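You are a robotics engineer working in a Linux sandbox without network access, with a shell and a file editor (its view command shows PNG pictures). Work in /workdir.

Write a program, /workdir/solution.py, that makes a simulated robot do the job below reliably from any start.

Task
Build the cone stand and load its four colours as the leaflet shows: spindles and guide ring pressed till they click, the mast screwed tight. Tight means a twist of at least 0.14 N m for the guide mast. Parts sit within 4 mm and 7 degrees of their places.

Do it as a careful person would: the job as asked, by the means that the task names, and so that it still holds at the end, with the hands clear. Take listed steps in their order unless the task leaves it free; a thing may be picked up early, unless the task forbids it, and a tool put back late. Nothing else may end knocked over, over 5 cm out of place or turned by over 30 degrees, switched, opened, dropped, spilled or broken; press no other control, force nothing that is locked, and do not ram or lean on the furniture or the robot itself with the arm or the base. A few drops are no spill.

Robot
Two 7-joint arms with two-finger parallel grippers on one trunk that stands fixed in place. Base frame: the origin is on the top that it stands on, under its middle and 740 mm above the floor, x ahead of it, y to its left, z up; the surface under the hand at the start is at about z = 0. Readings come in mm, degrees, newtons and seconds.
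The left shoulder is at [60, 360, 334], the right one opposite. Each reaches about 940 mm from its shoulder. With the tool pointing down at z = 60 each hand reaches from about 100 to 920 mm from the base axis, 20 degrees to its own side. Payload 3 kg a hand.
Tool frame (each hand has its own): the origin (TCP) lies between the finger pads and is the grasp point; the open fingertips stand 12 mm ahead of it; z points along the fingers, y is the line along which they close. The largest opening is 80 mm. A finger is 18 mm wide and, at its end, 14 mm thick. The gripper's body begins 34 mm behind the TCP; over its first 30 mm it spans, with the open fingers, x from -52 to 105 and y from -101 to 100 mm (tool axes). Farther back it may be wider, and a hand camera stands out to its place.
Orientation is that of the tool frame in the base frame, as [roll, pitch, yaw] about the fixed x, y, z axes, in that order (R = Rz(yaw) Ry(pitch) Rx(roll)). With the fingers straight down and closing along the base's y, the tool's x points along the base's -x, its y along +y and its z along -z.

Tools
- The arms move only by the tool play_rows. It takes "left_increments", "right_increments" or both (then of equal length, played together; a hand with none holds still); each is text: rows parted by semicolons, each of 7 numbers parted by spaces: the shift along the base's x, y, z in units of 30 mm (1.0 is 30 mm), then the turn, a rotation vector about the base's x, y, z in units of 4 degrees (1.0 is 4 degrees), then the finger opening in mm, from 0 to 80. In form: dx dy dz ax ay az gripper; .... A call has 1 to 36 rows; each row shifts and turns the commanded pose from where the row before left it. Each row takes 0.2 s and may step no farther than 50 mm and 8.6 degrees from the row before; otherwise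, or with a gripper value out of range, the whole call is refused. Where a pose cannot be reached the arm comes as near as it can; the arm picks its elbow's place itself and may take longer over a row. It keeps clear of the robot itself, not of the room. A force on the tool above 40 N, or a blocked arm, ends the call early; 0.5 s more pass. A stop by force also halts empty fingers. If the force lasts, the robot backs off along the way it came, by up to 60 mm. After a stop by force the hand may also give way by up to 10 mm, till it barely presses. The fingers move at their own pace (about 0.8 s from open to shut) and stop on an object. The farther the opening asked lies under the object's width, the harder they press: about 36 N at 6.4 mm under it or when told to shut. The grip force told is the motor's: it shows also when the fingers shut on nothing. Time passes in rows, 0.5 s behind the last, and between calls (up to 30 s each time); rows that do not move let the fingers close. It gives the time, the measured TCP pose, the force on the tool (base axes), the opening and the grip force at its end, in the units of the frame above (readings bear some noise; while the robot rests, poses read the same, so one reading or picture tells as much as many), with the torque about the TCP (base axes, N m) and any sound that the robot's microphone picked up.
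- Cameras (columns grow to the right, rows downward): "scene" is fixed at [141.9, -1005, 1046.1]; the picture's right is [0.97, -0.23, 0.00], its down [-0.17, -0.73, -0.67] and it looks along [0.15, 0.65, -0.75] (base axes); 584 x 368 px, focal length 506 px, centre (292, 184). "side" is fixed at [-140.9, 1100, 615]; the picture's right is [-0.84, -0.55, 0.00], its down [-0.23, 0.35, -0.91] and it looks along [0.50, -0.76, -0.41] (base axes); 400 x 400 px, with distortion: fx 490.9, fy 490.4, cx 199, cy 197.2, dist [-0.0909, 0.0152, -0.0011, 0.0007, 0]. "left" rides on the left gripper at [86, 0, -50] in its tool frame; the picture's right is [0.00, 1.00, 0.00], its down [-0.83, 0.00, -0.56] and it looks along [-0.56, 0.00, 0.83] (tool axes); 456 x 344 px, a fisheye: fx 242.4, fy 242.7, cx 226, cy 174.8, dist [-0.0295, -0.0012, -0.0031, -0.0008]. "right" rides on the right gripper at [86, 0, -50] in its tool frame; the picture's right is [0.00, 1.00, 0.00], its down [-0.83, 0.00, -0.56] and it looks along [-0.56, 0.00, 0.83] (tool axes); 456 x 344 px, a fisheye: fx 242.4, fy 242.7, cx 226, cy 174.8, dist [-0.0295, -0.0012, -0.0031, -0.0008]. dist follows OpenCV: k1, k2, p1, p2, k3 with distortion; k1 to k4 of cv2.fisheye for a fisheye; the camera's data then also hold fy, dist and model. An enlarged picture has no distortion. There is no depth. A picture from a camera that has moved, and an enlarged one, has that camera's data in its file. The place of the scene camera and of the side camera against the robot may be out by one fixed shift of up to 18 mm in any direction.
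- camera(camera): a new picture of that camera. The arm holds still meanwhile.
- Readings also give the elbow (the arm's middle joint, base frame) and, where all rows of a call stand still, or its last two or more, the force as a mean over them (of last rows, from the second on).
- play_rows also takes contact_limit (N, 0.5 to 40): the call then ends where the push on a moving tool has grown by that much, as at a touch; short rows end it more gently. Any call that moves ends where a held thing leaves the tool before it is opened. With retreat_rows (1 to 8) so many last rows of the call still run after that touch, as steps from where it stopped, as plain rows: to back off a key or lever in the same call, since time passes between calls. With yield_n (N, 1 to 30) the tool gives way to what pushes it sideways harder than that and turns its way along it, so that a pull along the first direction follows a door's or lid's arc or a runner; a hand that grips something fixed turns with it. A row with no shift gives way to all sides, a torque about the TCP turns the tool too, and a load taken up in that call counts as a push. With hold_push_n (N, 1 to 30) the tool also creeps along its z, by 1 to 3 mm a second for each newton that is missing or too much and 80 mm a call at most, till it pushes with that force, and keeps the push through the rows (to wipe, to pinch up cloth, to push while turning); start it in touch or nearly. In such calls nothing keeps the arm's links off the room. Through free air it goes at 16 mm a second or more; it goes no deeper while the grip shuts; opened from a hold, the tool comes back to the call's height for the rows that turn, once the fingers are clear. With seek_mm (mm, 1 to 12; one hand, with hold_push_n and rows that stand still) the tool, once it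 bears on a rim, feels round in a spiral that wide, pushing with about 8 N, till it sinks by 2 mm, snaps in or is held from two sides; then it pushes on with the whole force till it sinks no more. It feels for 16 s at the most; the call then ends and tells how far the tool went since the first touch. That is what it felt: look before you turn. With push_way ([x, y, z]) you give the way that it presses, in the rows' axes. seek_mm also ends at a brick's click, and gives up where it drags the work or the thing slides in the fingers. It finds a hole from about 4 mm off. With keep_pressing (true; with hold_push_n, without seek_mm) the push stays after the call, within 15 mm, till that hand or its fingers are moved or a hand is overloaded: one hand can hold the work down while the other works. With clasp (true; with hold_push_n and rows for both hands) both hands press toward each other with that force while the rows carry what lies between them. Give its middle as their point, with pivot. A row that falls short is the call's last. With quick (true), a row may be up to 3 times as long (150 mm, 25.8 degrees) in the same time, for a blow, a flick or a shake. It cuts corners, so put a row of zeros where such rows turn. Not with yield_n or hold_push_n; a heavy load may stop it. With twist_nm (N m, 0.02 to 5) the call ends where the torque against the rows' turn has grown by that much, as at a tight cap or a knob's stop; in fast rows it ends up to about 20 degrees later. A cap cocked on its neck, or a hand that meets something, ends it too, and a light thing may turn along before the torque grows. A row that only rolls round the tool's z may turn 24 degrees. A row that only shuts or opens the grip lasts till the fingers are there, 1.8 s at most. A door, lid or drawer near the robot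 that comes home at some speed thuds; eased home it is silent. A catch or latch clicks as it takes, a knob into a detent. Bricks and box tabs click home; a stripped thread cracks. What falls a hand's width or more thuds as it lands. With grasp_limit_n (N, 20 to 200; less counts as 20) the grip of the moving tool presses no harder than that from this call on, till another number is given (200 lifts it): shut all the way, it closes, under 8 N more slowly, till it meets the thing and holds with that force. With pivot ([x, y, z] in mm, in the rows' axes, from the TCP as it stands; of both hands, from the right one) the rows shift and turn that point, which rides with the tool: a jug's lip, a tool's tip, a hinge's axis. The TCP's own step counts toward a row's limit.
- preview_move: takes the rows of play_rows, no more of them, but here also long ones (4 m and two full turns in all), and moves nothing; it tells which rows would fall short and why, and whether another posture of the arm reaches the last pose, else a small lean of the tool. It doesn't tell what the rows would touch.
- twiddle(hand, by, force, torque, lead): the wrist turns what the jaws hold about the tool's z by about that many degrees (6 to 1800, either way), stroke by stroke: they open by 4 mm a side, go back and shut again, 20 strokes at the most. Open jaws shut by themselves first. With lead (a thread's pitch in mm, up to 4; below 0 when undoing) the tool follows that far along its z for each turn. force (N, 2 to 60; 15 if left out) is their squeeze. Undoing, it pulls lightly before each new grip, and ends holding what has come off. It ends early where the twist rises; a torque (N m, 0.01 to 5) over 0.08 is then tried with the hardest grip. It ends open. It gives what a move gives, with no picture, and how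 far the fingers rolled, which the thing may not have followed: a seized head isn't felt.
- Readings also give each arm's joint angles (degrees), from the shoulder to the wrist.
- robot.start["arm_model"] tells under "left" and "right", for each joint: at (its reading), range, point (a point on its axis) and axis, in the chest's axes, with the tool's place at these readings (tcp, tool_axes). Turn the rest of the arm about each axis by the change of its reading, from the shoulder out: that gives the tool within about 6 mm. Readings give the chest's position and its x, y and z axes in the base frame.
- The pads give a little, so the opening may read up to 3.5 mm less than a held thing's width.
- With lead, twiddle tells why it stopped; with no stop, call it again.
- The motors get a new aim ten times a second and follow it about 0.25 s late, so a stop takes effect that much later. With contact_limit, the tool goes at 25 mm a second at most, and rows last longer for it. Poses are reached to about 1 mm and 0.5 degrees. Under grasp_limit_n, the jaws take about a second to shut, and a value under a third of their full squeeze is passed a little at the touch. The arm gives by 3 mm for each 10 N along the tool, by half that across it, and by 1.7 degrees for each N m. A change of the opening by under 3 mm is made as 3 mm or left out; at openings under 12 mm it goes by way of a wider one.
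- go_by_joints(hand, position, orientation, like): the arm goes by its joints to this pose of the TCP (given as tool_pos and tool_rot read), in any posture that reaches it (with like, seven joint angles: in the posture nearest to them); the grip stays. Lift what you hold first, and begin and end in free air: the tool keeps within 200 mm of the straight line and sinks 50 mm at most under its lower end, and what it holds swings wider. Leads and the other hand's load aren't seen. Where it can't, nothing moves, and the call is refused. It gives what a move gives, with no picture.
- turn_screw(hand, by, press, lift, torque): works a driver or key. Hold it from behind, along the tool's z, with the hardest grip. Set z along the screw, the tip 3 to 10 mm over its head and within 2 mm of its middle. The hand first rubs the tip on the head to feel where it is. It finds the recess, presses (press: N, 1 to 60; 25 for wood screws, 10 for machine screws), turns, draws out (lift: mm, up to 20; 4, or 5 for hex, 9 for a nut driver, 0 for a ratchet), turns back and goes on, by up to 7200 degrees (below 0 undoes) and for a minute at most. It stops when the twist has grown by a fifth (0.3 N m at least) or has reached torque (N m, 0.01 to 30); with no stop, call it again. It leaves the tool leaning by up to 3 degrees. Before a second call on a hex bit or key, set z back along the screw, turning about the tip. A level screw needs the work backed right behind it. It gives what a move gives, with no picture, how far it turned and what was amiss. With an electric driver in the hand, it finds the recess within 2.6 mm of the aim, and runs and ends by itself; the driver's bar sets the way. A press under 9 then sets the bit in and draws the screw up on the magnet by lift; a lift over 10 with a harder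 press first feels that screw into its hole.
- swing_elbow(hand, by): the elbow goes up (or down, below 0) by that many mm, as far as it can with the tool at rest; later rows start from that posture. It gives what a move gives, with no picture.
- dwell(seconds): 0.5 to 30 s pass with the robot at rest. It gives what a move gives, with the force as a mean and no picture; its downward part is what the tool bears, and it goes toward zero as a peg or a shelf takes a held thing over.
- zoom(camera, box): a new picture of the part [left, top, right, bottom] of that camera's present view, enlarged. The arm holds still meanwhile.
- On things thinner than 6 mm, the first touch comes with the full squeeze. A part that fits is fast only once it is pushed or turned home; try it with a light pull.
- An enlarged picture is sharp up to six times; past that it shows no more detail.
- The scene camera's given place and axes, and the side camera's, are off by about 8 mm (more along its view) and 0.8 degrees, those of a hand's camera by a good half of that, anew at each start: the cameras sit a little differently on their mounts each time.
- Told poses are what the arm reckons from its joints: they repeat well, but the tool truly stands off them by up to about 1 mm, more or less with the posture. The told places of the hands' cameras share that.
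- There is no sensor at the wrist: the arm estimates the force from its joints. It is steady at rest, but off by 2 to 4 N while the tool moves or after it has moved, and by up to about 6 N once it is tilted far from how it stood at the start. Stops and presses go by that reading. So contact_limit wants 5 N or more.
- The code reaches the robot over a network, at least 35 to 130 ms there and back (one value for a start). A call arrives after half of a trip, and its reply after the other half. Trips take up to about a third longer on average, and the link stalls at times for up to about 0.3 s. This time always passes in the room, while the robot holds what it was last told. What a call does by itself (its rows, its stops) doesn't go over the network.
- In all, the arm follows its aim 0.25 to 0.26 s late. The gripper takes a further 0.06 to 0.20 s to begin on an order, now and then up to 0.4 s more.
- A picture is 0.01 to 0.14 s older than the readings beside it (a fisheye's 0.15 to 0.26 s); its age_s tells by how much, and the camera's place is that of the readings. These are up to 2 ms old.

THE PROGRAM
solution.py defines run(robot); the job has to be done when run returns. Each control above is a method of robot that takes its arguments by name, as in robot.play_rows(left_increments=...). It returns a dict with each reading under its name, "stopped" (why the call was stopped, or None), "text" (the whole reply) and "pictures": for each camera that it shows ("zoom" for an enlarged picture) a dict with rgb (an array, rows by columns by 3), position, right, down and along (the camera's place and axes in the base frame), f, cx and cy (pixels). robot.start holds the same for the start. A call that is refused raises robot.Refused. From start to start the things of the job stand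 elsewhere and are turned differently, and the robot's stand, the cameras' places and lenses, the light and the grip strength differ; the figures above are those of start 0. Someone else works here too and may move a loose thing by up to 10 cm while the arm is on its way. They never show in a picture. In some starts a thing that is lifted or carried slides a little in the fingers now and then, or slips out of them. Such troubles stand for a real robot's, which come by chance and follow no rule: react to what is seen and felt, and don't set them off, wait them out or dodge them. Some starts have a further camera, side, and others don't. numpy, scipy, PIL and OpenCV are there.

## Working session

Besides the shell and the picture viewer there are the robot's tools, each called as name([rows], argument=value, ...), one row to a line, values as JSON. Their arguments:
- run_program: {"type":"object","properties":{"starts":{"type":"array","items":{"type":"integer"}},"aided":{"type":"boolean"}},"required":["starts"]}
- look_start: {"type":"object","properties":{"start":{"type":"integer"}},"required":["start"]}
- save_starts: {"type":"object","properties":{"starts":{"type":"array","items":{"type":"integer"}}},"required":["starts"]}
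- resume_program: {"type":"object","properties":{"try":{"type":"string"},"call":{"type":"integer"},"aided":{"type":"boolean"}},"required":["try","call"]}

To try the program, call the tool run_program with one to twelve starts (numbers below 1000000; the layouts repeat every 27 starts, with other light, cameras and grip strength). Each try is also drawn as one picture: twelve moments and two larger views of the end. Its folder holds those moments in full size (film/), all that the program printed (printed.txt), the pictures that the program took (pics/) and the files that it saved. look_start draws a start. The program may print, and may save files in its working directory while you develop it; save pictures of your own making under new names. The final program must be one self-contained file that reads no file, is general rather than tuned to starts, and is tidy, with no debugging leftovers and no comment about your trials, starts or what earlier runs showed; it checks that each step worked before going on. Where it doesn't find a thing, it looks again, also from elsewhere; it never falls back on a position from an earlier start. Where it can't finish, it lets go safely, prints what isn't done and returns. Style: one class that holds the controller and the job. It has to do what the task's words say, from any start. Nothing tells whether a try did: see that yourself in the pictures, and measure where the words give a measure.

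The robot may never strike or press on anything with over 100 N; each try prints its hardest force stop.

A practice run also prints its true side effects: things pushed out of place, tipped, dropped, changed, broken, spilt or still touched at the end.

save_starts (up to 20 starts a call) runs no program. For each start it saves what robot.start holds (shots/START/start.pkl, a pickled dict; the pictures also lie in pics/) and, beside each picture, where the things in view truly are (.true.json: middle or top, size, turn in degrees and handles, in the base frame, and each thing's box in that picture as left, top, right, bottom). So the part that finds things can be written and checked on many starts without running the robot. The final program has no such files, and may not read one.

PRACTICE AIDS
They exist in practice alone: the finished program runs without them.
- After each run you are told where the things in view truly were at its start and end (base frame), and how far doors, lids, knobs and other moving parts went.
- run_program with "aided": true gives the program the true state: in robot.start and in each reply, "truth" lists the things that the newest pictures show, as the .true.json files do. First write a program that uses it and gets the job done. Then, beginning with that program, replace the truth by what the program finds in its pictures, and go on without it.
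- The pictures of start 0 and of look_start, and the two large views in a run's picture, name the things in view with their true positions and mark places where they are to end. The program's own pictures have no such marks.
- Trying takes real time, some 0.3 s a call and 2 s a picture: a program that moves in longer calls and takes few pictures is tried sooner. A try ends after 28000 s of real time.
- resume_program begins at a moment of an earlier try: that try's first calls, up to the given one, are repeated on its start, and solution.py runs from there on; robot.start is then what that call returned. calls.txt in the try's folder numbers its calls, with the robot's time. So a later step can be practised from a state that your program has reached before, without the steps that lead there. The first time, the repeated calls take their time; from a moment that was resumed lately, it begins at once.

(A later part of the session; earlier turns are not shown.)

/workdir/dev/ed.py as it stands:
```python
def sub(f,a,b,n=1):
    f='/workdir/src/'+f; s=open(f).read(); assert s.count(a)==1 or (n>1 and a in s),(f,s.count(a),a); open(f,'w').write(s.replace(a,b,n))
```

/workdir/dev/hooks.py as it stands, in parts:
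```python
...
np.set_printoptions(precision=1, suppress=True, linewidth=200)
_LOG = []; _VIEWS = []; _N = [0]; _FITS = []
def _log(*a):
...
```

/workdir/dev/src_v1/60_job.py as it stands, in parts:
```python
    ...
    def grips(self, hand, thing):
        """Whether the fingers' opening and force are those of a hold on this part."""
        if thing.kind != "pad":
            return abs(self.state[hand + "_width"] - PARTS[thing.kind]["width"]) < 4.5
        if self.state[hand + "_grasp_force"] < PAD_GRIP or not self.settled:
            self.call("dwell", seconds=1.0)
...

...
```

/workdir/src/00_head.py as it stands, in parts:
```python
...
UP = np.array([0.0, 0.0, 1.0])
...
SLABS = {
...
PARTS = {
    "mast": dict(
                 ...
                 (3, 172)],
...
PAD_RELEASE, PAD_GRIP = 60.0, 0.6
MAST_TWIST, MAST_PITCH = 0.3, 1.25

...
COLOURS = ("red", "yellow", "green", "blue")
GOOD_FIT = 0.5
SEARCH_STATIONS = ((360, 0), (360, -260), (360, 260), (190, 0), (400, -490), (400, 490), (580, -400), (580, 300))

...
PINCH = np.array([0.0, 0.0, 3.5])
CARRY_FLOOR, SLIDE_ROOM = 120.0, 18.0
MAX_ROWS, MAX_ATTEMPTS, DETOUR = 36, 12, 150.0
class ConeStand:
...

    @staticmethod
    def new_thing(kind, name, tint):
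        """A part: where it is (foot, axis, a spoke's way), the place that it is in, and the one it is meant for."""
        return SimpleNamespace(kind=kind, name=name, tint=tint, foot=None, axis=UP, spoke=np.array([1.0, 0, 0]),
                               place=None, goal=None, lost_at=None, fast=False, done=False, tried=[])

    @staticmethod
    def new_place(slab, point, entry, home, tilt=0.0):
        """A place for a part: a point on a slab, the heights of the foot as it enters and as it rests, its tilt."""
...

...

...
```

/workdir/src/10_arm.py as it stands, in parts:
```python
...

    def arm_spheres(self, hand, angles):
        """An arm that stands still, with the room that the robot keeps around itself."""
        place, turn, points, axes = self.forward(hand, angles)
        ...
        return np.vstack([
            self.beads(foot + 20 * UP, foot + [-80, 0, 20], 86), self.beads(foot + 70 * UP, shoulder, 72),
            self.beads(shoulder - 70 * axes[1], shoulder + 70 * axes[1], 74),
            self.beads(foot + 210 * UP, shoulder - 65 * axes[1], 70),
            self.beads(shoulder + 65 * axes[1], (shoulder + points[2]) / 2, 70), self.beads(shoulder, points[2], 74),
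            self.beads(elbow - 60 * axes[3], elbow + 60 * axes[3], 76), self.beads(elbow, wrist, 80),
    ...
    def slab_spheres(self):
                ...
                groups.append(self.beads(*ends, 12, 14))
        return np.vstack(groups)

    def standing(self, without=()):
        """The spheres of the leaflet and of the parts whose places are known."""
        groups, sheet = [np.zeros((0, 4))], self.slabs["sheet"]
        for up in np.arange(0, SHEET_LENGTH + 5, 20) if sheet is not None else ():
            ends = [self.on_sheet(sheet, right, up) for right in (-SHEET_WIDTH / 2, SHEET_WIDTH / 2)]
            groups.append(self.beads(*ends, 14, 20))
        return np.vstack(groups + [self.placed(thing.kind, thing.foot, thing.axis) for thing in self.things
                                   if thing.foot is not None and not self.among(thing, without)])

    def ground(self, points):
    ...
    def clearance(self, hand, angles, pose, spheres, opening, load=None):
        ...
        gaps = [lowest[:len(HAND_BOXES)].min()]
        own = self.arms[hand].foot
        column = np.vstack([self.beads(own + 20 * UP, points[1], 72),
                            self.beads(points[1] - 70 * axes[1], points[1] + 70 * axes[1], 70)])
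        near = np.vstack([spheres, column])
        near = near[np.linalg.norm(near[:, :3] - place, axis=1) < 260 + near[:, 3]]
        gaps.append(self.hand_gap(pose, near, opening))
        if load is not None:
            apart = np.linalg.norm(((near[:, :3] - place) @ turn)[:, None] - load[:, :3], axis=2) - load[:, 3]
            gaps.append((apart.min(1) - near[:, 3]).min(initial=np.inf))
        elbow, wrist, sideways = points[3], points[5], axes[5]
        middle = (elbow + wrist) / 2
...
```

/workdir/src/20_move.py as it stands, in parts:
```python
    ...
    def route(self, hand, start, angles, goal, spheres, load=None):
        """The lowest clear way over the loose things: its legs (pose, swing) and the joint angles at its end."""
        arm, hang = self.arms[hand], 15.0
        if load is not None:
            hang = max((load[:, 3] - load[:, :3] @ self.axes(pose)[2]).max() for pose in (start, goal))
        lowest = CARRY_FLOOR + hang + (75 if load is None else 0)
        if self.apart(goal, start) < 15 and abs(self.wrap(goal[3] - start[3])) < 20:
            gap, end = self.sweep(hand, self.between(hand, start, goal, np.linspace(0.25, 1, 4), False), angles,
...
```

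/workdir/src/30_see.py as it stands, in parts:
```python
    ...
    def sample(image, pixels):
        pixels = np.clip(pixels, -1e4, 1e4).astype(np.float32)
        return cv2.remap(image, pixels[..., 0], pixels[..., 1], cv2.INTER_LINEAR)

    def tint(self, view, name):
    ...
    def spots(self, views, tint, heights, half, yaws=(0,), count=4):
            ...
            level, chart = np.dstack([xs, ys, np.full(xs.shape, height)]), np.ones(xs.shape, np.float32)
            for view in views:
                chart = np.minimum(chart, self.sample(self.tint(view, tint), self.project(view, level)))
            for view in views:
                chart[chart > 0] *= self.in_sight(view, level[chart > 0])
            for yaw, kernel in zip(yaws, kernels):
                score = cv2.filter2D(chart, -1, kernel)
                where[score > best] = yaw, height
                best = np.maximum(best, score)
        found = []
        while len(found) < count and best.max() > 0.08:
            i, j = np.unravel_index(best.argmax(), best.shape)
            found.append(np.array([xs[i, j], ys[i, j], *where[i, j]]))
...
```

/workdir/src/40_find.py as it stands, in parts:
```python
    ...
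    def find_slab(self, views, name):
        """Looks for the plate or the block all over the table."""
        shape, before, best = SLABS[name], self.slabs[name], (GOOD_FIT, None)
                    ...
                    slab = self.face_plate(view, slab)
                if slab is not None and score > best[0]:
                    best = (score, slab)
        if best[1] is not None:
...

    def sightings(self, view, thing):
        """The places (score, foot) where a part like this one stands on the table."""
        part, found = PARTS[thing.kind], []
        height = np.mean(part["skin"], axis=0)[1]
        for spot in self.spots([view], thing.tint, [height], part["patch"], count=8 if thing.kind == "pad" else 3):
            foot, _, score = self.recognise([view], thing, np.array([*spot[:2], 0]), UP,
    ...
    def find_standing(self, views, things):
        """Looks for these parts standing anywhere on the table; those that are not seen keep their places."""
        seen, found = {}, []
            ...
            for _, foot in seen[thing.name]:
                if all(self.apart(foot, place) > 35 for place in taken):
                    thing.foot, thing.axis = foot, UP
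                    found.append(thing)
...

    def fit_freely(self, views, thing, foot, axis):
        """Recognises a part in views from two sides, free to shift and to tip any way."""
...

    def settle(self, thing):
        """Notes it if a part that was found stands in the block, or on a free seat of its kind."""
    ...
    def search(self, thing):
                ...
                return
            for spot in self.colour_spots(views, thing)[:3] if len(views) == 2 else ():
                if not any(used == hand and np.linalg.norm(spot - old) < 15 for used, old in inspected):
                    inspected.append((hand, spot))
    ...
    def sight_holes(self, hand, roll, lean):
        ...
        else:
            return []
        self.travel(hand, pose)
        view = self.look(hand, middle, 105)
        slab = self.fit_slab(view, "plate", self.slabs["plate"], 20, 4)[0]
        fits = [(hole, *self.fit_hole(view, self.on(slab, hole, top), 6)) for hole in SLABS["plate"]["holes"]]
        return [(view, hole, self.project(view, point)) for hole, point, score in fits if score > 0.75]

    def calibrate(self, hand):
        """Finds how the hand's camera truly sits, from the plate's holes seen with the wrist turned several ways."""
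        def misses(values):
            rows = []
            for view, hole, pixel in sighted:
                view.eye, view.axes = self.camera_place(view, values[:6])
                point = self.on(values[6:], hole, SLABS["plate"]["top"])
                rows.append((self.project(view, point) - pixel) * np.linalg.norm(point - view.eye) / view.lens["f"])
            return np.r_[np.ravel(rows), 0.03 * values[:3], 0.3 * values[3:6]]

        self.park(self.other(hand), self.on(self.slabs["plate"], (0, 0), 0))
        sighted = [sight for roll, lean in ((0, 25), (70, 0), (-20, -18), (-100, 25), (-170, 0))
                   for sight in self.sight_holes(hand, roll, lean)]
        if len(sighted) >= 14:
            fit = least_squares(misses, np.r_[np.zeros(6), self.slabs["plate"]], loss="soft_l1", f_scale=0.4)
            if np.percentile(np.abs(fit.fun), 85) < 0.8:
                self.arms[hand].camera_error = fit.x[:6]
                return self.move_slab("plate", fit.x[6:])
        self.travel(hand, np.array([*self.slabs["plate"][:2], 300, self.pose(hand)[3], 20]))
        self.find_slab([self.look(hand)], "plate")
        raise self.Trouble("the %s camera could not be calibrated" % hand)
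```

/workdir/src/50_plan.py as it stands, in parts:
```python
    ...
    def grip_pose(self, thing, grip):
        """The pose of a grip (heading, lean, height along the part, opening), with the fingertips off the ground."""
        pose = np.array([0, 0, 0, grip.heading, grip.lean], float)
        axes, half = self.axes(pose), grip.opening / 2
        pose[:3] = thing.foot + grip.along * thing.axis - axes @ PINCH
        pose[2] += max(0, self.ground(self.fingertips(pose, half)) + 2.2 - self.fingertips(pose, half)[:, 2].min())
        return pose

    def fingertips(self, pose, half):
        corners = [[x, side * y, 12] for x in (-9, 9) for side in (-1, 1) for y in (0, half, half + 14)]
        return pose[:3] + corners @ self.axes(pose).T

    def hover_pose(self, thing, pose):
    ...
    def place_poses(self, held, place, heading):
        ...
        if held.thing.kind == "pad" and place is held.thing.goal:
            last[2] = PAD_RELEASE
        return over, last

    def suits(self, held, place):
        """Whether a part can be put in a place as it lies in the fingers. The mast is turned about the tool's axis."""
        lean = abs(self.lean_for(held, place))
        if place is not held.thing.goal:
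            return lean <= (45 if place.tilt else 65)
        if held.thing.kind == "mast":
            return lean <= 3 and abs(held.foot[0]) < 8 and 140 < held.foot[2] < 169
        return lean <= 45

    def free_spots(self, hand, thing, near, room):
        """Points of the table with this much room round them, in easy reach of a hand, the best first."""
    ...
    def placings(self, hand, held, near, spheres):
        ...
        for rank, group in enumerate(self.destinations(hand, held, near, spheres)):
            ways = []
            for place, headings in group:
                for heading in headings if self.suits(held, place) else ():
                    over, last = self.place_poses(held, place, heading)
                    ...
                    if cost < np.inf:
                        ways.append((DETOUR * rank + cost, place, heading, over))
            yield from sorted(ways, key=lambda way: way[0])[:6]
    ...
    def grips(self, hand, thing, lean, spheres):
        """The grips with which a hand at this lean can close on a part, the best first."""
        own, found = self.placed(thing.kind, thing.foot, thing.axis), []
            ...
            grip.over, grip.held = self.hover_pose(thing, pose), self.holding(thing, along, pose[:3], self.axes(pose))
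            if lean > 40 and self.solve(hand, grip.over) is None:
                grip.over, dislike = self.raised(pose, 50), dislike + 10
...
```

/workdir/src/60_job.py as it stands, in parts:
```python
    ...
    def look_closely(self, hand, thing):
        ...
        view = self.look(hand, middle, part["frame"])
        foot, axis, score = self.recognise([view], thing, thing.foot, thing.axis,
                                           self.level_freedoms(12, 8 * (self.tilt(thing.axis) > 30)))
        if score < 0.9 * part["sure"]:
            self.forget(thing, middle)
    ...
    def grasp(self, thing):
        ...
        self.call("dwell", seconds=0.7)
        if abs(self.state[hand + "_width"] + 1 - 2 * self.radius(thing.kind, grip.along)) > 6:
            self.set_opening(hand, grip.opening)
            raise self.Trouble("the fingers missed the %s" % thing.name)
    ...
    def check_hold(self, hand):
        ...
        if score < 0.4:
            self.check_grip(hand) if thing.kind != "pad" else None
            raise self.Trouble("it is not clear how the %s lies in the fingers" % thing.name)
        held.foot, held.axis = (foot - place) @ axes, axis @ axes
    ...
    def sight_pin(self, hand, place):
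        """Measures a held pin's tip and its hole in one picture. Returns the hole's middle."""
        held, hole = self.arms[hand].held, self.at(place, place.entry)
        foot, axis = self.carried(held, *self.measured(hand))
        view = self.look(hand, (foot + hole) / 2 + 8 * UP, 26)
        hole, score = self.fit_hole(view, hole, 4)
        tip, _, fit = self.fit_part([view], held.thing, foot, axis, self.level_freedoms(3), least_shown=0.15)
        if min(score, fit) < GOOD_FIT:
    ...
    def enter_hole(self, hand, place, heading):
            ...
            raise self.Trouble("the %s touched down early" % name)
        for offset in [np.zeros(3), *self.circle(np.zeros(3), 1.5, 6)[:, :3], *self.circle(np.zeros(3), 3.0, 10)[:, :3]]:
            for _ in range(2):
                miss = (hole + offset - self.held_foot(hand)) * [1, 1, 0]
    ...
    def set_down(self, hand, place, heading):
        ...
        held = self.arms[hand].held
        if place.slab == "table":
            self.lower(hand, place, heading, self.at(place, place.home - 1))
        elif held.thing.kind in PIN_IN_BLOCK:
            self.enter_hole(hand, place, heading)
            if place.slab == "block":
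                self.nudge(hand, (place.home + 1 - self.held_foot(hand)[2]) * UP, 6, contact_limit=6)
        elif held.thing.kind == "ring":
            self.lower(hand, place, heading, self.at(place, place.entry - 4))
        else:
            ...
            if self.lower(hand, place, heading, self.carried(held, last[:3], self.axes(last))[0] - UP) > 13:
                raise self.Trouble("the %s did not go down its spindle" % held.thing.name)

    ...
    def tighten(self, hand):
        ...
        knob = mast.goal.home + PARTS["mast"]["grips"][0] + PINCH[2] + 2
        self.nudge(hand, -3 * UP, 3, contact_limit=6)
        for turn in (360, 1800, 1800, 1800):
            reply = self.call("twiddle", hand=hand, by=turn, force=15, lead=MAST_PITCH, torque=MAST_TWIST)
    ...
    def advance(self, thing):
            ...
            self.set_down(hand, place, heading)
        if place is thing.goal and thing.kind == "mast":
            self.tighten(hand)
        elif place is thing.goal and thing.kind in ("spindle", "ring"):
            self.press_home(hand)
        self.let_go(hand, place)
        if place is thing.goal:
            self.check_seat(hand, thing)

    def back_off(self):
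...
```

```bash
cd /workdir; python - <<'E'
import sys; sys.path.insert(0,'dev')
from ed import sub
# --- pictures
sub('30_see.py','''        pixels = np.clip(pixels, -1e4, 1e4).astype(np.float32)
        return cv2.remap(image, pixels[..., 0], pixels[..., 1], cv2.INTER_LINEAR)
''','''        parts = np.array_split(np.clip(pixels, -1e4, 1e4).astype(np.float32), len(pixels) // 30000 + 1)
        return np.concatenate([cv2.remap(image, part[..., 0], part[..., 1], cv2.INTER_LINEAR) for part in parts])
''')
s=open('src/30_see.py').read(); a=s.index('        for view in views:\n            points = points[np.linalg'); b=s.index('        found = []\n        while len(found) < count and scores.max')
open('src/30_see.py','w').write(s[:a]+'''        for view in views:
            points = points[np.linalg.norm((points - view.eye)[:, :2], axis=1) < 1.5 * (view.eye - points)[:, 2]]
            points = points[self.in_sight(view, points)]
            if len(points):
                grey = self.sample(self.tint(view, "felt"), self.project(view, points[:, None] + 0.65 * rims[:22:4, :3]))
                points = points[grey.mean(1) > 0.35]
        scores = np.ones(len(points))
        for view in views if len(points) else ():
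            blur = 1.8 * view.lens["f"] / view.eye[2]
            scores *= self.edge_strength(view, points[:, None] + rims[:, :3], rims[:, 3:], blur).mean(1)
'''+s[b:])
# --- finding
sub('40_find.py','''                if slab is not None and score > best[0]:
''','''                if slab is not None and score > best[0] and (before is None or self.apart(slab, before) < MOVED_AT_MOST):
''')
sub('40_find.py','"""Looks for the plate or the block all over the table."""','"""Looks for the plate or the block: all over the table, or round where it was."""')
sub('40_find.py','''    def sightings(self, view, thing):
''','''    def candidates(self, views, thing, heights, count):
        """The points at these heights, clear of the robot, where the views may show a part."""
        patch, bases = PARTS[thing.kind]["patch"], [np.zeros(3)] + [arm.foot for arm in self.arms.values()]
        if thing.kind == "pad":
            spots = self.rim_spots(views, heights, count)
        else:
            spots = self.spots(views, thing.tint, heights, patch, (0,) if np.isscalar(patch) else range(0, 180, 15), count)
        return [spot[[0, 1, 3]] for spot in spots if min(self.apart(spot, base) for base in bases) > 100]

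    def sightings(self, view, thing):
''')
sub('40_find.py','''self.spots([view], thing.tint, [height], part["patch"], count=8 if thing.kind == "pad" else 3):''','''self.candidates([view], thing, [height], 6 if thing.kind == "pad" else 3):''')
sub('40_find.py','''                if all(self.apart(foot, place) > 35 for place in taken):
''','''                if (all(self.apart(foot, place) > 35 for place in taken)
                        and (thing.foot is None or self.apart(foot, thing.foot) < MOVED_AT_MOST)):
''')
sub('40_find.py','"""Looks for these parts standing anywhere on the table; those that are not seen keep their places."""','"""Looks for these parts standing on the table; those that are not seen keep their places."""')
s=open('src/40_find.py').read(); a=s.index('    def fit_freely'); b=s.index('    def settle')
open('src/40_find.py','w').write(s[:a]+'''    def tips(self, axis, turn):
        """The freedoms of a part to tip any way."""
        return np.c_[np.zeros((2, 3)), turn * self.frame_along(axis).T[:2]].tolist()

    def fit_freely(self, views, thing, foot, axis):
        """Recognises a part in views from two sides, free to shift and to tip. It has to rest on something."""
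        for shift, turn in ((5, 10), (2, 4)):
            foot, axis, score = self.recognise(views, thing, foot, axis,
                                               self.level_freedoms(shift, lift=shift) + self.tips(axis, turn))
        lowest = self.lowest(thing.kind, foot, axis)
        propped = self.gap(self.placed(thing.kind, foot, axis), self.part_spheres()) < 6
        return foot, axis, score * (lowest > -4 and (lowest < 30 or propped))

    def find_fallen(self, hand, thing, point):
        """Looks closely, from two sides, for a part that lies in any attitude near a point."""
        part = PARTS[thing.kind]
        views = self.look_round(hand, point, max(part["frame"], np.mean(part["skin"], axis=0)[1]) + 28)
        fits = [self.fit_freely(views, thing, foot, axis)
                for _, foot, axis in (self.attitudes(views, thing, point)[:6] if len(views) == 2 else ())]
        foot, axis, score = max(fits, key=lambda fit: fit[2], default=(None, UP, 0))
        if score > part["sure"] + 0.05:
            stands = self.tilt(axis) < 6 and abs(foot[2] - self.ground(foot[None])) < 3
            thing.foot, thing.axis = foot, UP if stands else axis
            self.settle(thing)
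        return thing.foot is not None

'''+s[b:])
sub('40_find.py','''            for spot in self.colour_spots(views, thing)[:3] if len(views) == 2 else ():
''','''            for view in views:
                self.blot_known(view, thing.tint)
            for spot in self.candidates(views, thing, FALLEN_HEIGHTS, 8)[:3] if len(views) == 2 else ():
''')
s=open('src/40_find.py').read(); a=s.index('    def calibrate')
open('src/40_find.py','w').write(s[:a]+'''    def calibrate(self, hand):
        """Finds how the hand's camera truly sits, from the plate's holes seen with the wrist turned several ways.

        The unknowns are the camera's error, the plate's place and, for each view, how far the arm is off.
        """
        def misses(values):
            rows = [0.04 * values[:3], 0.4 * values[3:6], 0.25 * values[9:]]
            for (view, holes), offset in zip(sighted, values[9:].reshape(-1, 3)):
                view.eye, view.axes = self.camera_place(view, values[:6])
                for hole, pixel in holes:
                    point = self.on(values[6:9], hole, SLABS["plate"]["top"]) + offset
                    rows.append((self.project(view, point) - pixel) * np.linalg.norm(point - view.eye) / view.lens["f"])
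            return np.concatenate(rows)

        self.park(self.other(hand), self.on(self.slabs["plate"], (0, 0), 0))
        sighted = [self.sight_holes(hand, roll, lean) for roll, lean in ((0, 25), (70, 0), (-20, -18), (-100, 25), (-170, 0))]
        sighted = [(view, holes) for view, holes in sighted if holes]
        if sum(len(holes) for _, holes in sighted) >= 14:
            guess = np.r_[np.zeros(6), self.slabs["plate"], np.zeros(3 * len(sighted))]
            fit = least_squares(misses, guess, loss="soft_l1", f_scale=0.4)
            if np.percentile(np.abs(fit.fun), 85) < 0.8 and np.abs(fit.x[9:]).max() < 5:
                self.arms[hand].camera_error = fit.x[:6]
                return self.move_slab("plate", fit.x[6:9])
        self.travel(hand, np.array([*self.slabs["plate"][:2], 300, self.pose(hand)[3], 20]))
        self.find_slab([self.look(hand)], "plate")
        raise self.Trouble("the %s camera could not be calibrated" % hand)
''')
sub('40_find.py','''        else:
            return []
''','''        else:
            return None, []
''')
sub('40_find.py','''        return [(view, hole, self.project(view, point)) for hole''','''        return view, [(hole, self.project(view, point)) for hole''')
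sub('00_head.py','''GOOD_FIT = 0.5
''','''GOOD_FIT, MOVED_AT_MOST = 0.5, 130.0
FALLEN_HEIGHTS = (*range(8, 60, 8), *range(64, 200, 14))
''')
sub('00_head.py','CARRY_FLOOR, SLIDE_ROOM = 120.0, 18.0','CARRY_FLOOR, SLAB_FLOOR, SLIDE_ROOM = 120.0, 25.0, 18.0')
# --- clearance
sub('10_arm.py','''            self.beads(foot + 20 * UP, foot + [-80, 0, 20], 86), self.beads(foot + 70 * UP, shoulder, 72),
            self.beads(shoulder - 70 * axes[1], shoulder + 70 * axes[1], 74),
            self.beads(foot + 210 * UP, shoulder - 65 * axes[1], 70),
''','''            self.column(hand, shoulder, axes[1]), self.beads(foot + 20 * UP, foot + [-80, 0, 20], 86),
            self.beads(foot + 210 * UP, shoulder - 65 * axes[1], 70),
''')
sub('10_arm.py','''    def arm_spheres(self, hand, angles):
''','''    def column(self, hand, shoulder, across):
        """An arm's base, column and shoulder."""
        foot = self.arms[hand].foot
        return np.vstack([self.beads(foot + 20 * UP, foot + 115 * UP, 98, 40), self.beads(foot + 140 * UP, shoulder, 72),
                          self.beads(shoulder - 70 * across, shoulder + 70 * across, 72)])

    def arm_spheres(self, hand, angles):
''')
sub('10_arm.py','''        own = self.arms[hand].foot
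        column = np.vstack([self.beads(own + 20 * UP, points[1], 72),
                            self.beads(points[1] - 70 * axes[1], points[1] + 70 * axes[1], 70)])
        near = np.vstack([spheres, column])
''','''        near = np.vstack([spheres, self.column(hand, points[1], axes[1])])
''')
sub('10_arm.py','''            apart = np.linalg.norm(((near[:, :3] - place) @ turn)[:, None] - load[:, :3], axis=2) - load[:, 3]
            gaps.append((apart.min(1) - near[:, 3]).min(initial=np.inf))
''','''            gaps.append(self.gap(np.c_[place + load[:, :3] @ turn.T, load[:, 3]], near))
''')
sub('10_arm.py','''    @staticmethod
    def shape(kind):''','''    @staticmethod
    def gap(first, second):
        """The least gap between two sets of spheres."""
        apart = np.linalg.norm(first[:, None, :3] - second[:, :3], axis=2)
        return (apart - first[:, 3:] - second[:, 3]).min(initial=np.inf)

    @staticmethod
    def shape(kind):''')
sub('10_arm.py','''    def standing(self, without=()):
        """The spheres of the leaflet and of the parts whose places are known."""
        groups, sheet = [np.zeros((0, 4))], self.slabs["sheet"]
''','''    def part_spheres(self, without=()):
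        return np.vstack([np.zeros((0, 4))] + [self.placed(thing.kind, thing.foot, thing.axis) for thing in self.things
                                               if thing.foot is not None and not self.among(thing, without)])

    def standing(self, without=()):
        """The spheres of the leaflet and of the parts whose places are known."""
        groups, sheet = [self.part_spheres(without)], self.slabs["sheet"]
''')
sub('10_arm.py','''        return np.vstack(groups + [self.placed(thing.kind, thing.foot, thing.axis) for thing in self.things
                                   if thing.foot is not None and not self.among(thing, without)])
''','''        return np.vstack(groups)
''')
# --- routes
sub('20_move.py','''        """The lowest clear way over the loose things: its legs (pose, swing) and the joint angles at its end."""
        arm, hang = self.arms[hand], 15.0
        if load is not None:
            hang = max((load[:, 3] - load[:, :3] @ self.axes(pose)[2]).max() for pose in (start, goal))
        lowest = CARRY_FLOOR + hang + (75 if load is None else 0)
''','''        """The lowest clear way: its legs (pose, swing) and the joint angles at its end.

        It passes over the height of the cones, which may have been moved, unless it leads from slab to slab.
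        """
        arm, lowest = self.arms[hand], CARRY_FLOOR + 90
        if load is not None:
            hang = max((load[:, 3] - load[:, :3] @ self.axes(pose)[2]).max() for pose in (start, goal))
            lowest = hang + (SLAB_FLOOR if self.ground(start[None, :3]) and self.ground(goal[None, :3]) else CARRY_FLOOR)
''')
# --- planning
sub('50_plan.py','''        """The pose of a grip (heading, lean, height along the part, opening), with the fingertips off the ground."""
        pose = np.array([0, 0, 0, grip.heading, grip.lean], float)
        axes, half = self.axes(pose), grip.opening / 2
        pose[:3] = thing.foot + grip.along * thing.axis - axes @ PINCH
        pose[2] += max(0, self.ground(self.fingertips(pose, half)) + 2.2 - self.fingertips(pose, half)[:, 2].min())
        return pose

    def fingertips(self, pose, half):
        corners = [[x, side * y, 12] for x in (-9, 9) for side in (-1, 1) for y in (0, half, half + 14)]
        return pose[:3] + corners @ self.axes(pose).T
''','''        """The pose of a grip (heading, lean, height along the part, opening)."""
        pose = np.array([0, 0, 0, grip.heading, grip.lean], float)
        pose[:3] = thing.foot + grip.along * thing.axis - self.axes(pose) @ PINCH
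        return self.off_ground(pose, grip.opening)

    def fingertips(self, pose, opening):
        corners = [[x, side * y, 12] for x in (-9, 9) for side in (-1, 1) for y in (0, opening / 2, opening / 2 + 14)]
        return pose[:3] + corners @ self.axes(pose).T

    def off_ground(self, pose, opening):
        """The pose, raised till the fingertips are clear of the table and the slabs."""
        tips = self.fingertips(pose, opening)
        return self.raised(pose, max(0, self.ground(tips) + 2.2 - tips[:, 2].min()))
''')
sub('50_plan.py','''            last[2] = PAD_RELEASE
        return over, last

    def suits(self, held, place):
        """Whether a part can be put in a place as it lies in the fingers. The mast is turned about the tool's axis."""
        lean = abs(self.lean_for(held, place))
        if place is not held.thing.goal:
            return lean <= (45 if place.tilt else 65)
        if held.thing.kind == "mast":
''','''            last[2] = PAD_RELEASE
        return over, self.off_ground(last, PARTS[held.thing.kind]["opening"])

    def suits(self, held, place):
        """Whether a part can be put in a place as it lies in the fingers."""
        only_stood_up = not place.tilt and (place is not held.thing.goal or held.thing.kind in PIN_IN_BLOCK)
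        return abs(self.lean_for(held, place)) <= (65 if only_stood_up else 45)

    def finishes(self, held):
        """Whether a part can also be made fast as it lies in the fingers. The mast is turned about the tool's axis."""
        lean = abs(self.lean_for(held, held.thing.goal))
        if held.thing.kind == "mast":
''')
sub('50_plan.py','''            ways = []
            for place, headings in group:
''','''            ways, detours = [], rank or not self.finishes(held)
            for place, headings in group:
''')
sub('50_plan.py','ways.append((DETOUR * rank + cost','ways.append((DETOUR * detours + cost')
sub('50_plan.py','''            if lean > 40 and self.solve''','''            turned = self.placed(thing.kind, *self.carried(grip.held, pose[:3], self.axes(pose)))
            if min(self.gap(turned, near), self.gap((turned + own) / 2, near)) < min(0, self.gap(own, near)) - 3:
                continue
            if lean > 40 and self.solve''')
sub('50_plan.py','"""The grips with which a hand at this lean can close on a part, the best first."""','"""The grips with which a hand at this lean can close on a part and has room to square it, the best first."""')
# --- the job
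sub('60_job.py','''        foot, axis, score = self.recognise([view], thing, thing.foot, thing.axis,
                                           self.level_freedoms(12, 8 * (self.tilt(thing.axis) > 30)))
''','''        tilt = self.tilt(thing.axis)
        freedoms = self.level_freedoms(12, 8 * (tilt > 30)) + self.tips(thing.axis, 6) * (0 < tilt <= 30)
        foot, axis, score = self.recognise([view], thing, thing.foot, thing.axis, freedoms)
''')
sub('60_job.py','''        if abs(self.state[hand + "_width"] + 1 - 2 * self.radius(thing.kind, grip.along)) > 6:
''','''        if thing.kind != "pad" and abs(self.state[hand + "_width"] + 1 - 2 * self.radius(thing.kind, grip.along)) > 6:
''')
sub('60_job.py','''            self.check_grip(hand) if thing.kind != "pad" else None
''','''            if thing.kind != "pad":
                self.check_grip(hand)
''')
sub('60_job.py','''        """Measures a held pin's tip and its hole in one picture. Returns the hole's middle."""
''','''        """Measures a held pin's tip and its hole in one picture, if the camera can take in both. Returns the hole."""
''')
sub('60_job.py','''        hole, score = self.fit_hole(view, hole, 4)
''','''        if not self.in_sight(view, hole):
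            return hole
        hole, score = self.fit_hole(view, hole, 4)
''')
sub('60_job.py','''        for offset in [np.zeros(3), *self.circle(np.zeros(3), 1.5, 6)[:, :3], *self.circle(np.zeros(3), 3.0, 10)[:, :3]]:
''','''        for offset in np.vstack([self.circle(np.zeros(3), *ring) for ring in DAB_RINGS])[:, :3]:
''')
sub('00_head.py','''MAST_TWIST,''','''DAB_RINGS = ((0.0, 1), (1.5, 6), (3.0, 10), (4.6, 15))
MAST_TWIST,''')
sub('60_job.py','''        if place.slab == "table":
            self.lower(hand, place, heading, self.at(place, place.home - 1))
        elif held.thing.kind in PIN_IN_BLOCK:
            self.enter_hole(hand, place, heading)
            if place.slab == "block":
                self.nudge(hand, (place.home + 1 - self.held_foot(hand)[2]) * UP, 6, contact_limit=6)
        elif held.thing.kind == "ring":
''','''        if held.thing.kind in PIN_IN_BLOCK and place.slab != "table":
            self.enter_hole(hand, place, heading)
            self.nudge(hand, (max(place.home + 1, place.entry - 8) - self.held_foot(hand)[2]) * UP, 5, contact_limit=6)
        elif held.thing.kind == "ring" and place.slab != "table":
''')
sub('60_job.py','''"the %s did not go down its spindle"''','''"the %s did not go down to its place"''')
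sub('60_job.py','''        self.nudge(hand, -3 * UP, 3, contact_limit=6)
''','')
sub('60_job.py','''        if place is thing.goal and thing.kind == "mast":
            self.tighten(hand)
        elif place is thing.goal and thing.kind in ("spindle", "ring"):
            self.press_home(hand)
        self.let_go(hand, place)
        if place is thing.goal:
            self.check_seat(hand, thing)
''','''        final = place is thing.goal and self.finishes(self.arms[hand].held)
        if final and thing.kind == "mast":
            self.tighten(hand)
        elif final and thing.kind in ("spindle", "ring"):
            self.press_home(hand)
        self.let_go(hand, place)
        if final:
            self.check_seat(hand, thing)
''')
E
sed -i 's/^    h = k.get(.hand.) or .*/&\n    _CALLS.append("%d %s %s t=%.1f %s F%s w%.1f g%.1f %s" % (_N[0], name, h, r["t"], np.array(r[h + "_tool_pos"]), r[h + "_contact_force"], r[h + "_width"], r[h + "_grasp_force"], {a: b for a, b in k.items() if "incr" not in a and a not in ("hand", "like")}))/; s/^_LOG = \[\]; /_CALLS = []; _LOG = []; /; s/^    open(.log.txt.*/&\n    open("all.txt", "w").write("\\n".join(_CALLS))/' dev/hooks.py; sh dev/mk.sh; cd dev; (python t5.py 0 1 2 3 4 5 6 7 8 9 10 11 12 13 > /tmp/o1.txt 2>&1 &  python t5.py 14 15 16 17 18 19 20 21 22 23 24 25 26 > /tmp/o2.txt 2>&1; wait); cat /tmp/o1.txt /tmp/o2.txt
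```

```text
built
0 mR0 sR12 sR12 sR12 sR-12 pL42 pL32 pR0 pL0 cL0 cL0 cL0 cL0 rR22 [ 270. -436.] c14 29
1 mR0 sR12 sR12 sR12 sR-12 pR12 pL32 pR0 pL12 cL0 cL0 cL0 cL0 rR32 [ 273. -391.] c8 27
2 mR0 sR12 sR12 sR12 sR-12 pL42 pL32 pL0 pL12 cL0 cL0 cL0 cL0 rR0 [ 446. -416.] c0 23
3 mR0 sR12 sR12 sR12 sR-12 pL32 pL32 pL0 pL0 cL0 cR42 cL0 cL0 rL-12 [ 369. -410.] c1 25
4 mR0 sR12 sR-12 sR12 sR-12 pR12 pL32 pL0 pL12 cL0 cL0 cL0 cL0 rR22 [ 278. -417.] c13 29
5 mR0 sR12 sR-12 sR12 sR-12 pL42 pL32 pR0 pL0 cL0 cL0 cL0 cL0 rR12 [ 328. -436.] c11 29
6 mR0 sR12 sR-12 sR12 sR-12 pL32 pL32 pL0 pL0 cL0 cL0 cL0 cL0 rR42 [ 228. -408.] c8 25
7 mR0 sR12 sR-12 sR12 sR-12 pR12 pL42 pL0 pL0 cL0 cL0 cL0 cL0 rR42 [ 224. -435.] c8 22
8 mR0 sR12 sR12 sR12 sR-12 pL42 pL32 pR0 pL32 cL0 cL0 cL0 cL0 rL0 [ 245. -302.] c36 23
9 mR0 sR12 sR-12 sR12 sR-12 pR12 pL32 pL0 pL0 cL0 cL0 cL0 cL0 FAIL ring [ 202. -391.    0.] 40
10 mR0 sR12 sR12 sR12 sR-12 pL32 pL32 pL0 pL0 cL0 cL0 cL0 cL0 rR22 [ 270. -433.] c14 28
11 mR0 sR12 sR-12 sR12 sR-12 pR-22 pL32 pL0 pL0 cL0 cL0 cL0 cL0 rR12 [ 393. -434.] c0 19
12 mR0 sR12 sR-12 sR12 sL32 pL42 pL32 pR0 pL0 cL0 cL0 cL0 cL0 rR22 [ 276. -433.] c13 28
13 mR0 sR12 sR12 sR12 sR-12 pL42 pL32 pL0 pL0 cL0 cL0 cL0 cL0 rR12 [ 366. -418.] c5 22
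14 mR0 sR12 sR-12 sR12 sR-12 pR12 pL42 pR0 pL0 cL0 cL-22 cL0 cL0 rR0 [ 468. -398.] c0 23
15 mR0 sR12 sR-12 sR12 sR-12 pL42 pL32 pR0 pL12 cL0 cL0 cL0 cL0 rL-12 [ 383. -383.] c0 28
16 mR0 sR12 sR-12 sR12 sR-12 pR12 pL32 pL0 pR0 cR0 cL0 cL0 cL0 rR22 [ 291. -452.] c9 30
17 mR0 sR12 sR12 sR12 sR-22 pL32 pL32 pR0 pL12 cL0 cL0 cL0 cL0 rR0 [ 413. -435.] c4 27
18 mR0 sR12 sR12 sR12 sL42 pL42 pL32 pL0 pR0 cR0 cR42 cL0 cL0 rL-12 [ 330. -394.] c8 27
19 mR0 sR12 sL12 sR12 sR-12 pL42 pL32 pR12 pR-12 cR0 cR32 cL0 cL0 rR12 [ 393. -446.] c0 37
20 mR0 sR12 sR12 sR12 sR-12 pL42 pL32 pR0 pL12 cL0 cL0 cL0 cL0 rR0 [ 450. -410.] c0 22
21 mR0 sR12 sR-12 sR12 sR-12 pL42 pL32 pL0 pL22 cL0 cL0 cL0 cL0 rR12 [ 347. -441.] c7 25
22 mR0 sR12 sR-12 sR12 sR-12 pL32 pL32 pL0 pL0 cL0 cL0 cL0 cL0 rR12 [ 356. -446.] c6 27
23 mR0 sR12 sR-12 sR12 sR0 pR-22 pL32 pR0 pL0 cL0 cL0 cL0 cL0 rR42 [ 226. -397.] c9 37
24 mR0 sR12 sR-12 sR12 sR-12 pL42 pL32 pR0 pR0 cR0 cL0 cL0 cL0 rR32 [ 270. -371.] c9 23
25 mR0 sR12 sR-12 sR12 sR-12 pR-22 pL32 pL0 pL0 cL0 cL0 cL0 cL0 rL-12 [ 325. -418.] c9 25
26 mR0 sR12 sR-12 sR12 sR-12 pR-22 pR0 pR0 pL32 cL0 cL0 cL0 cL0 rR0 [ 407. -446.] c5 22
```

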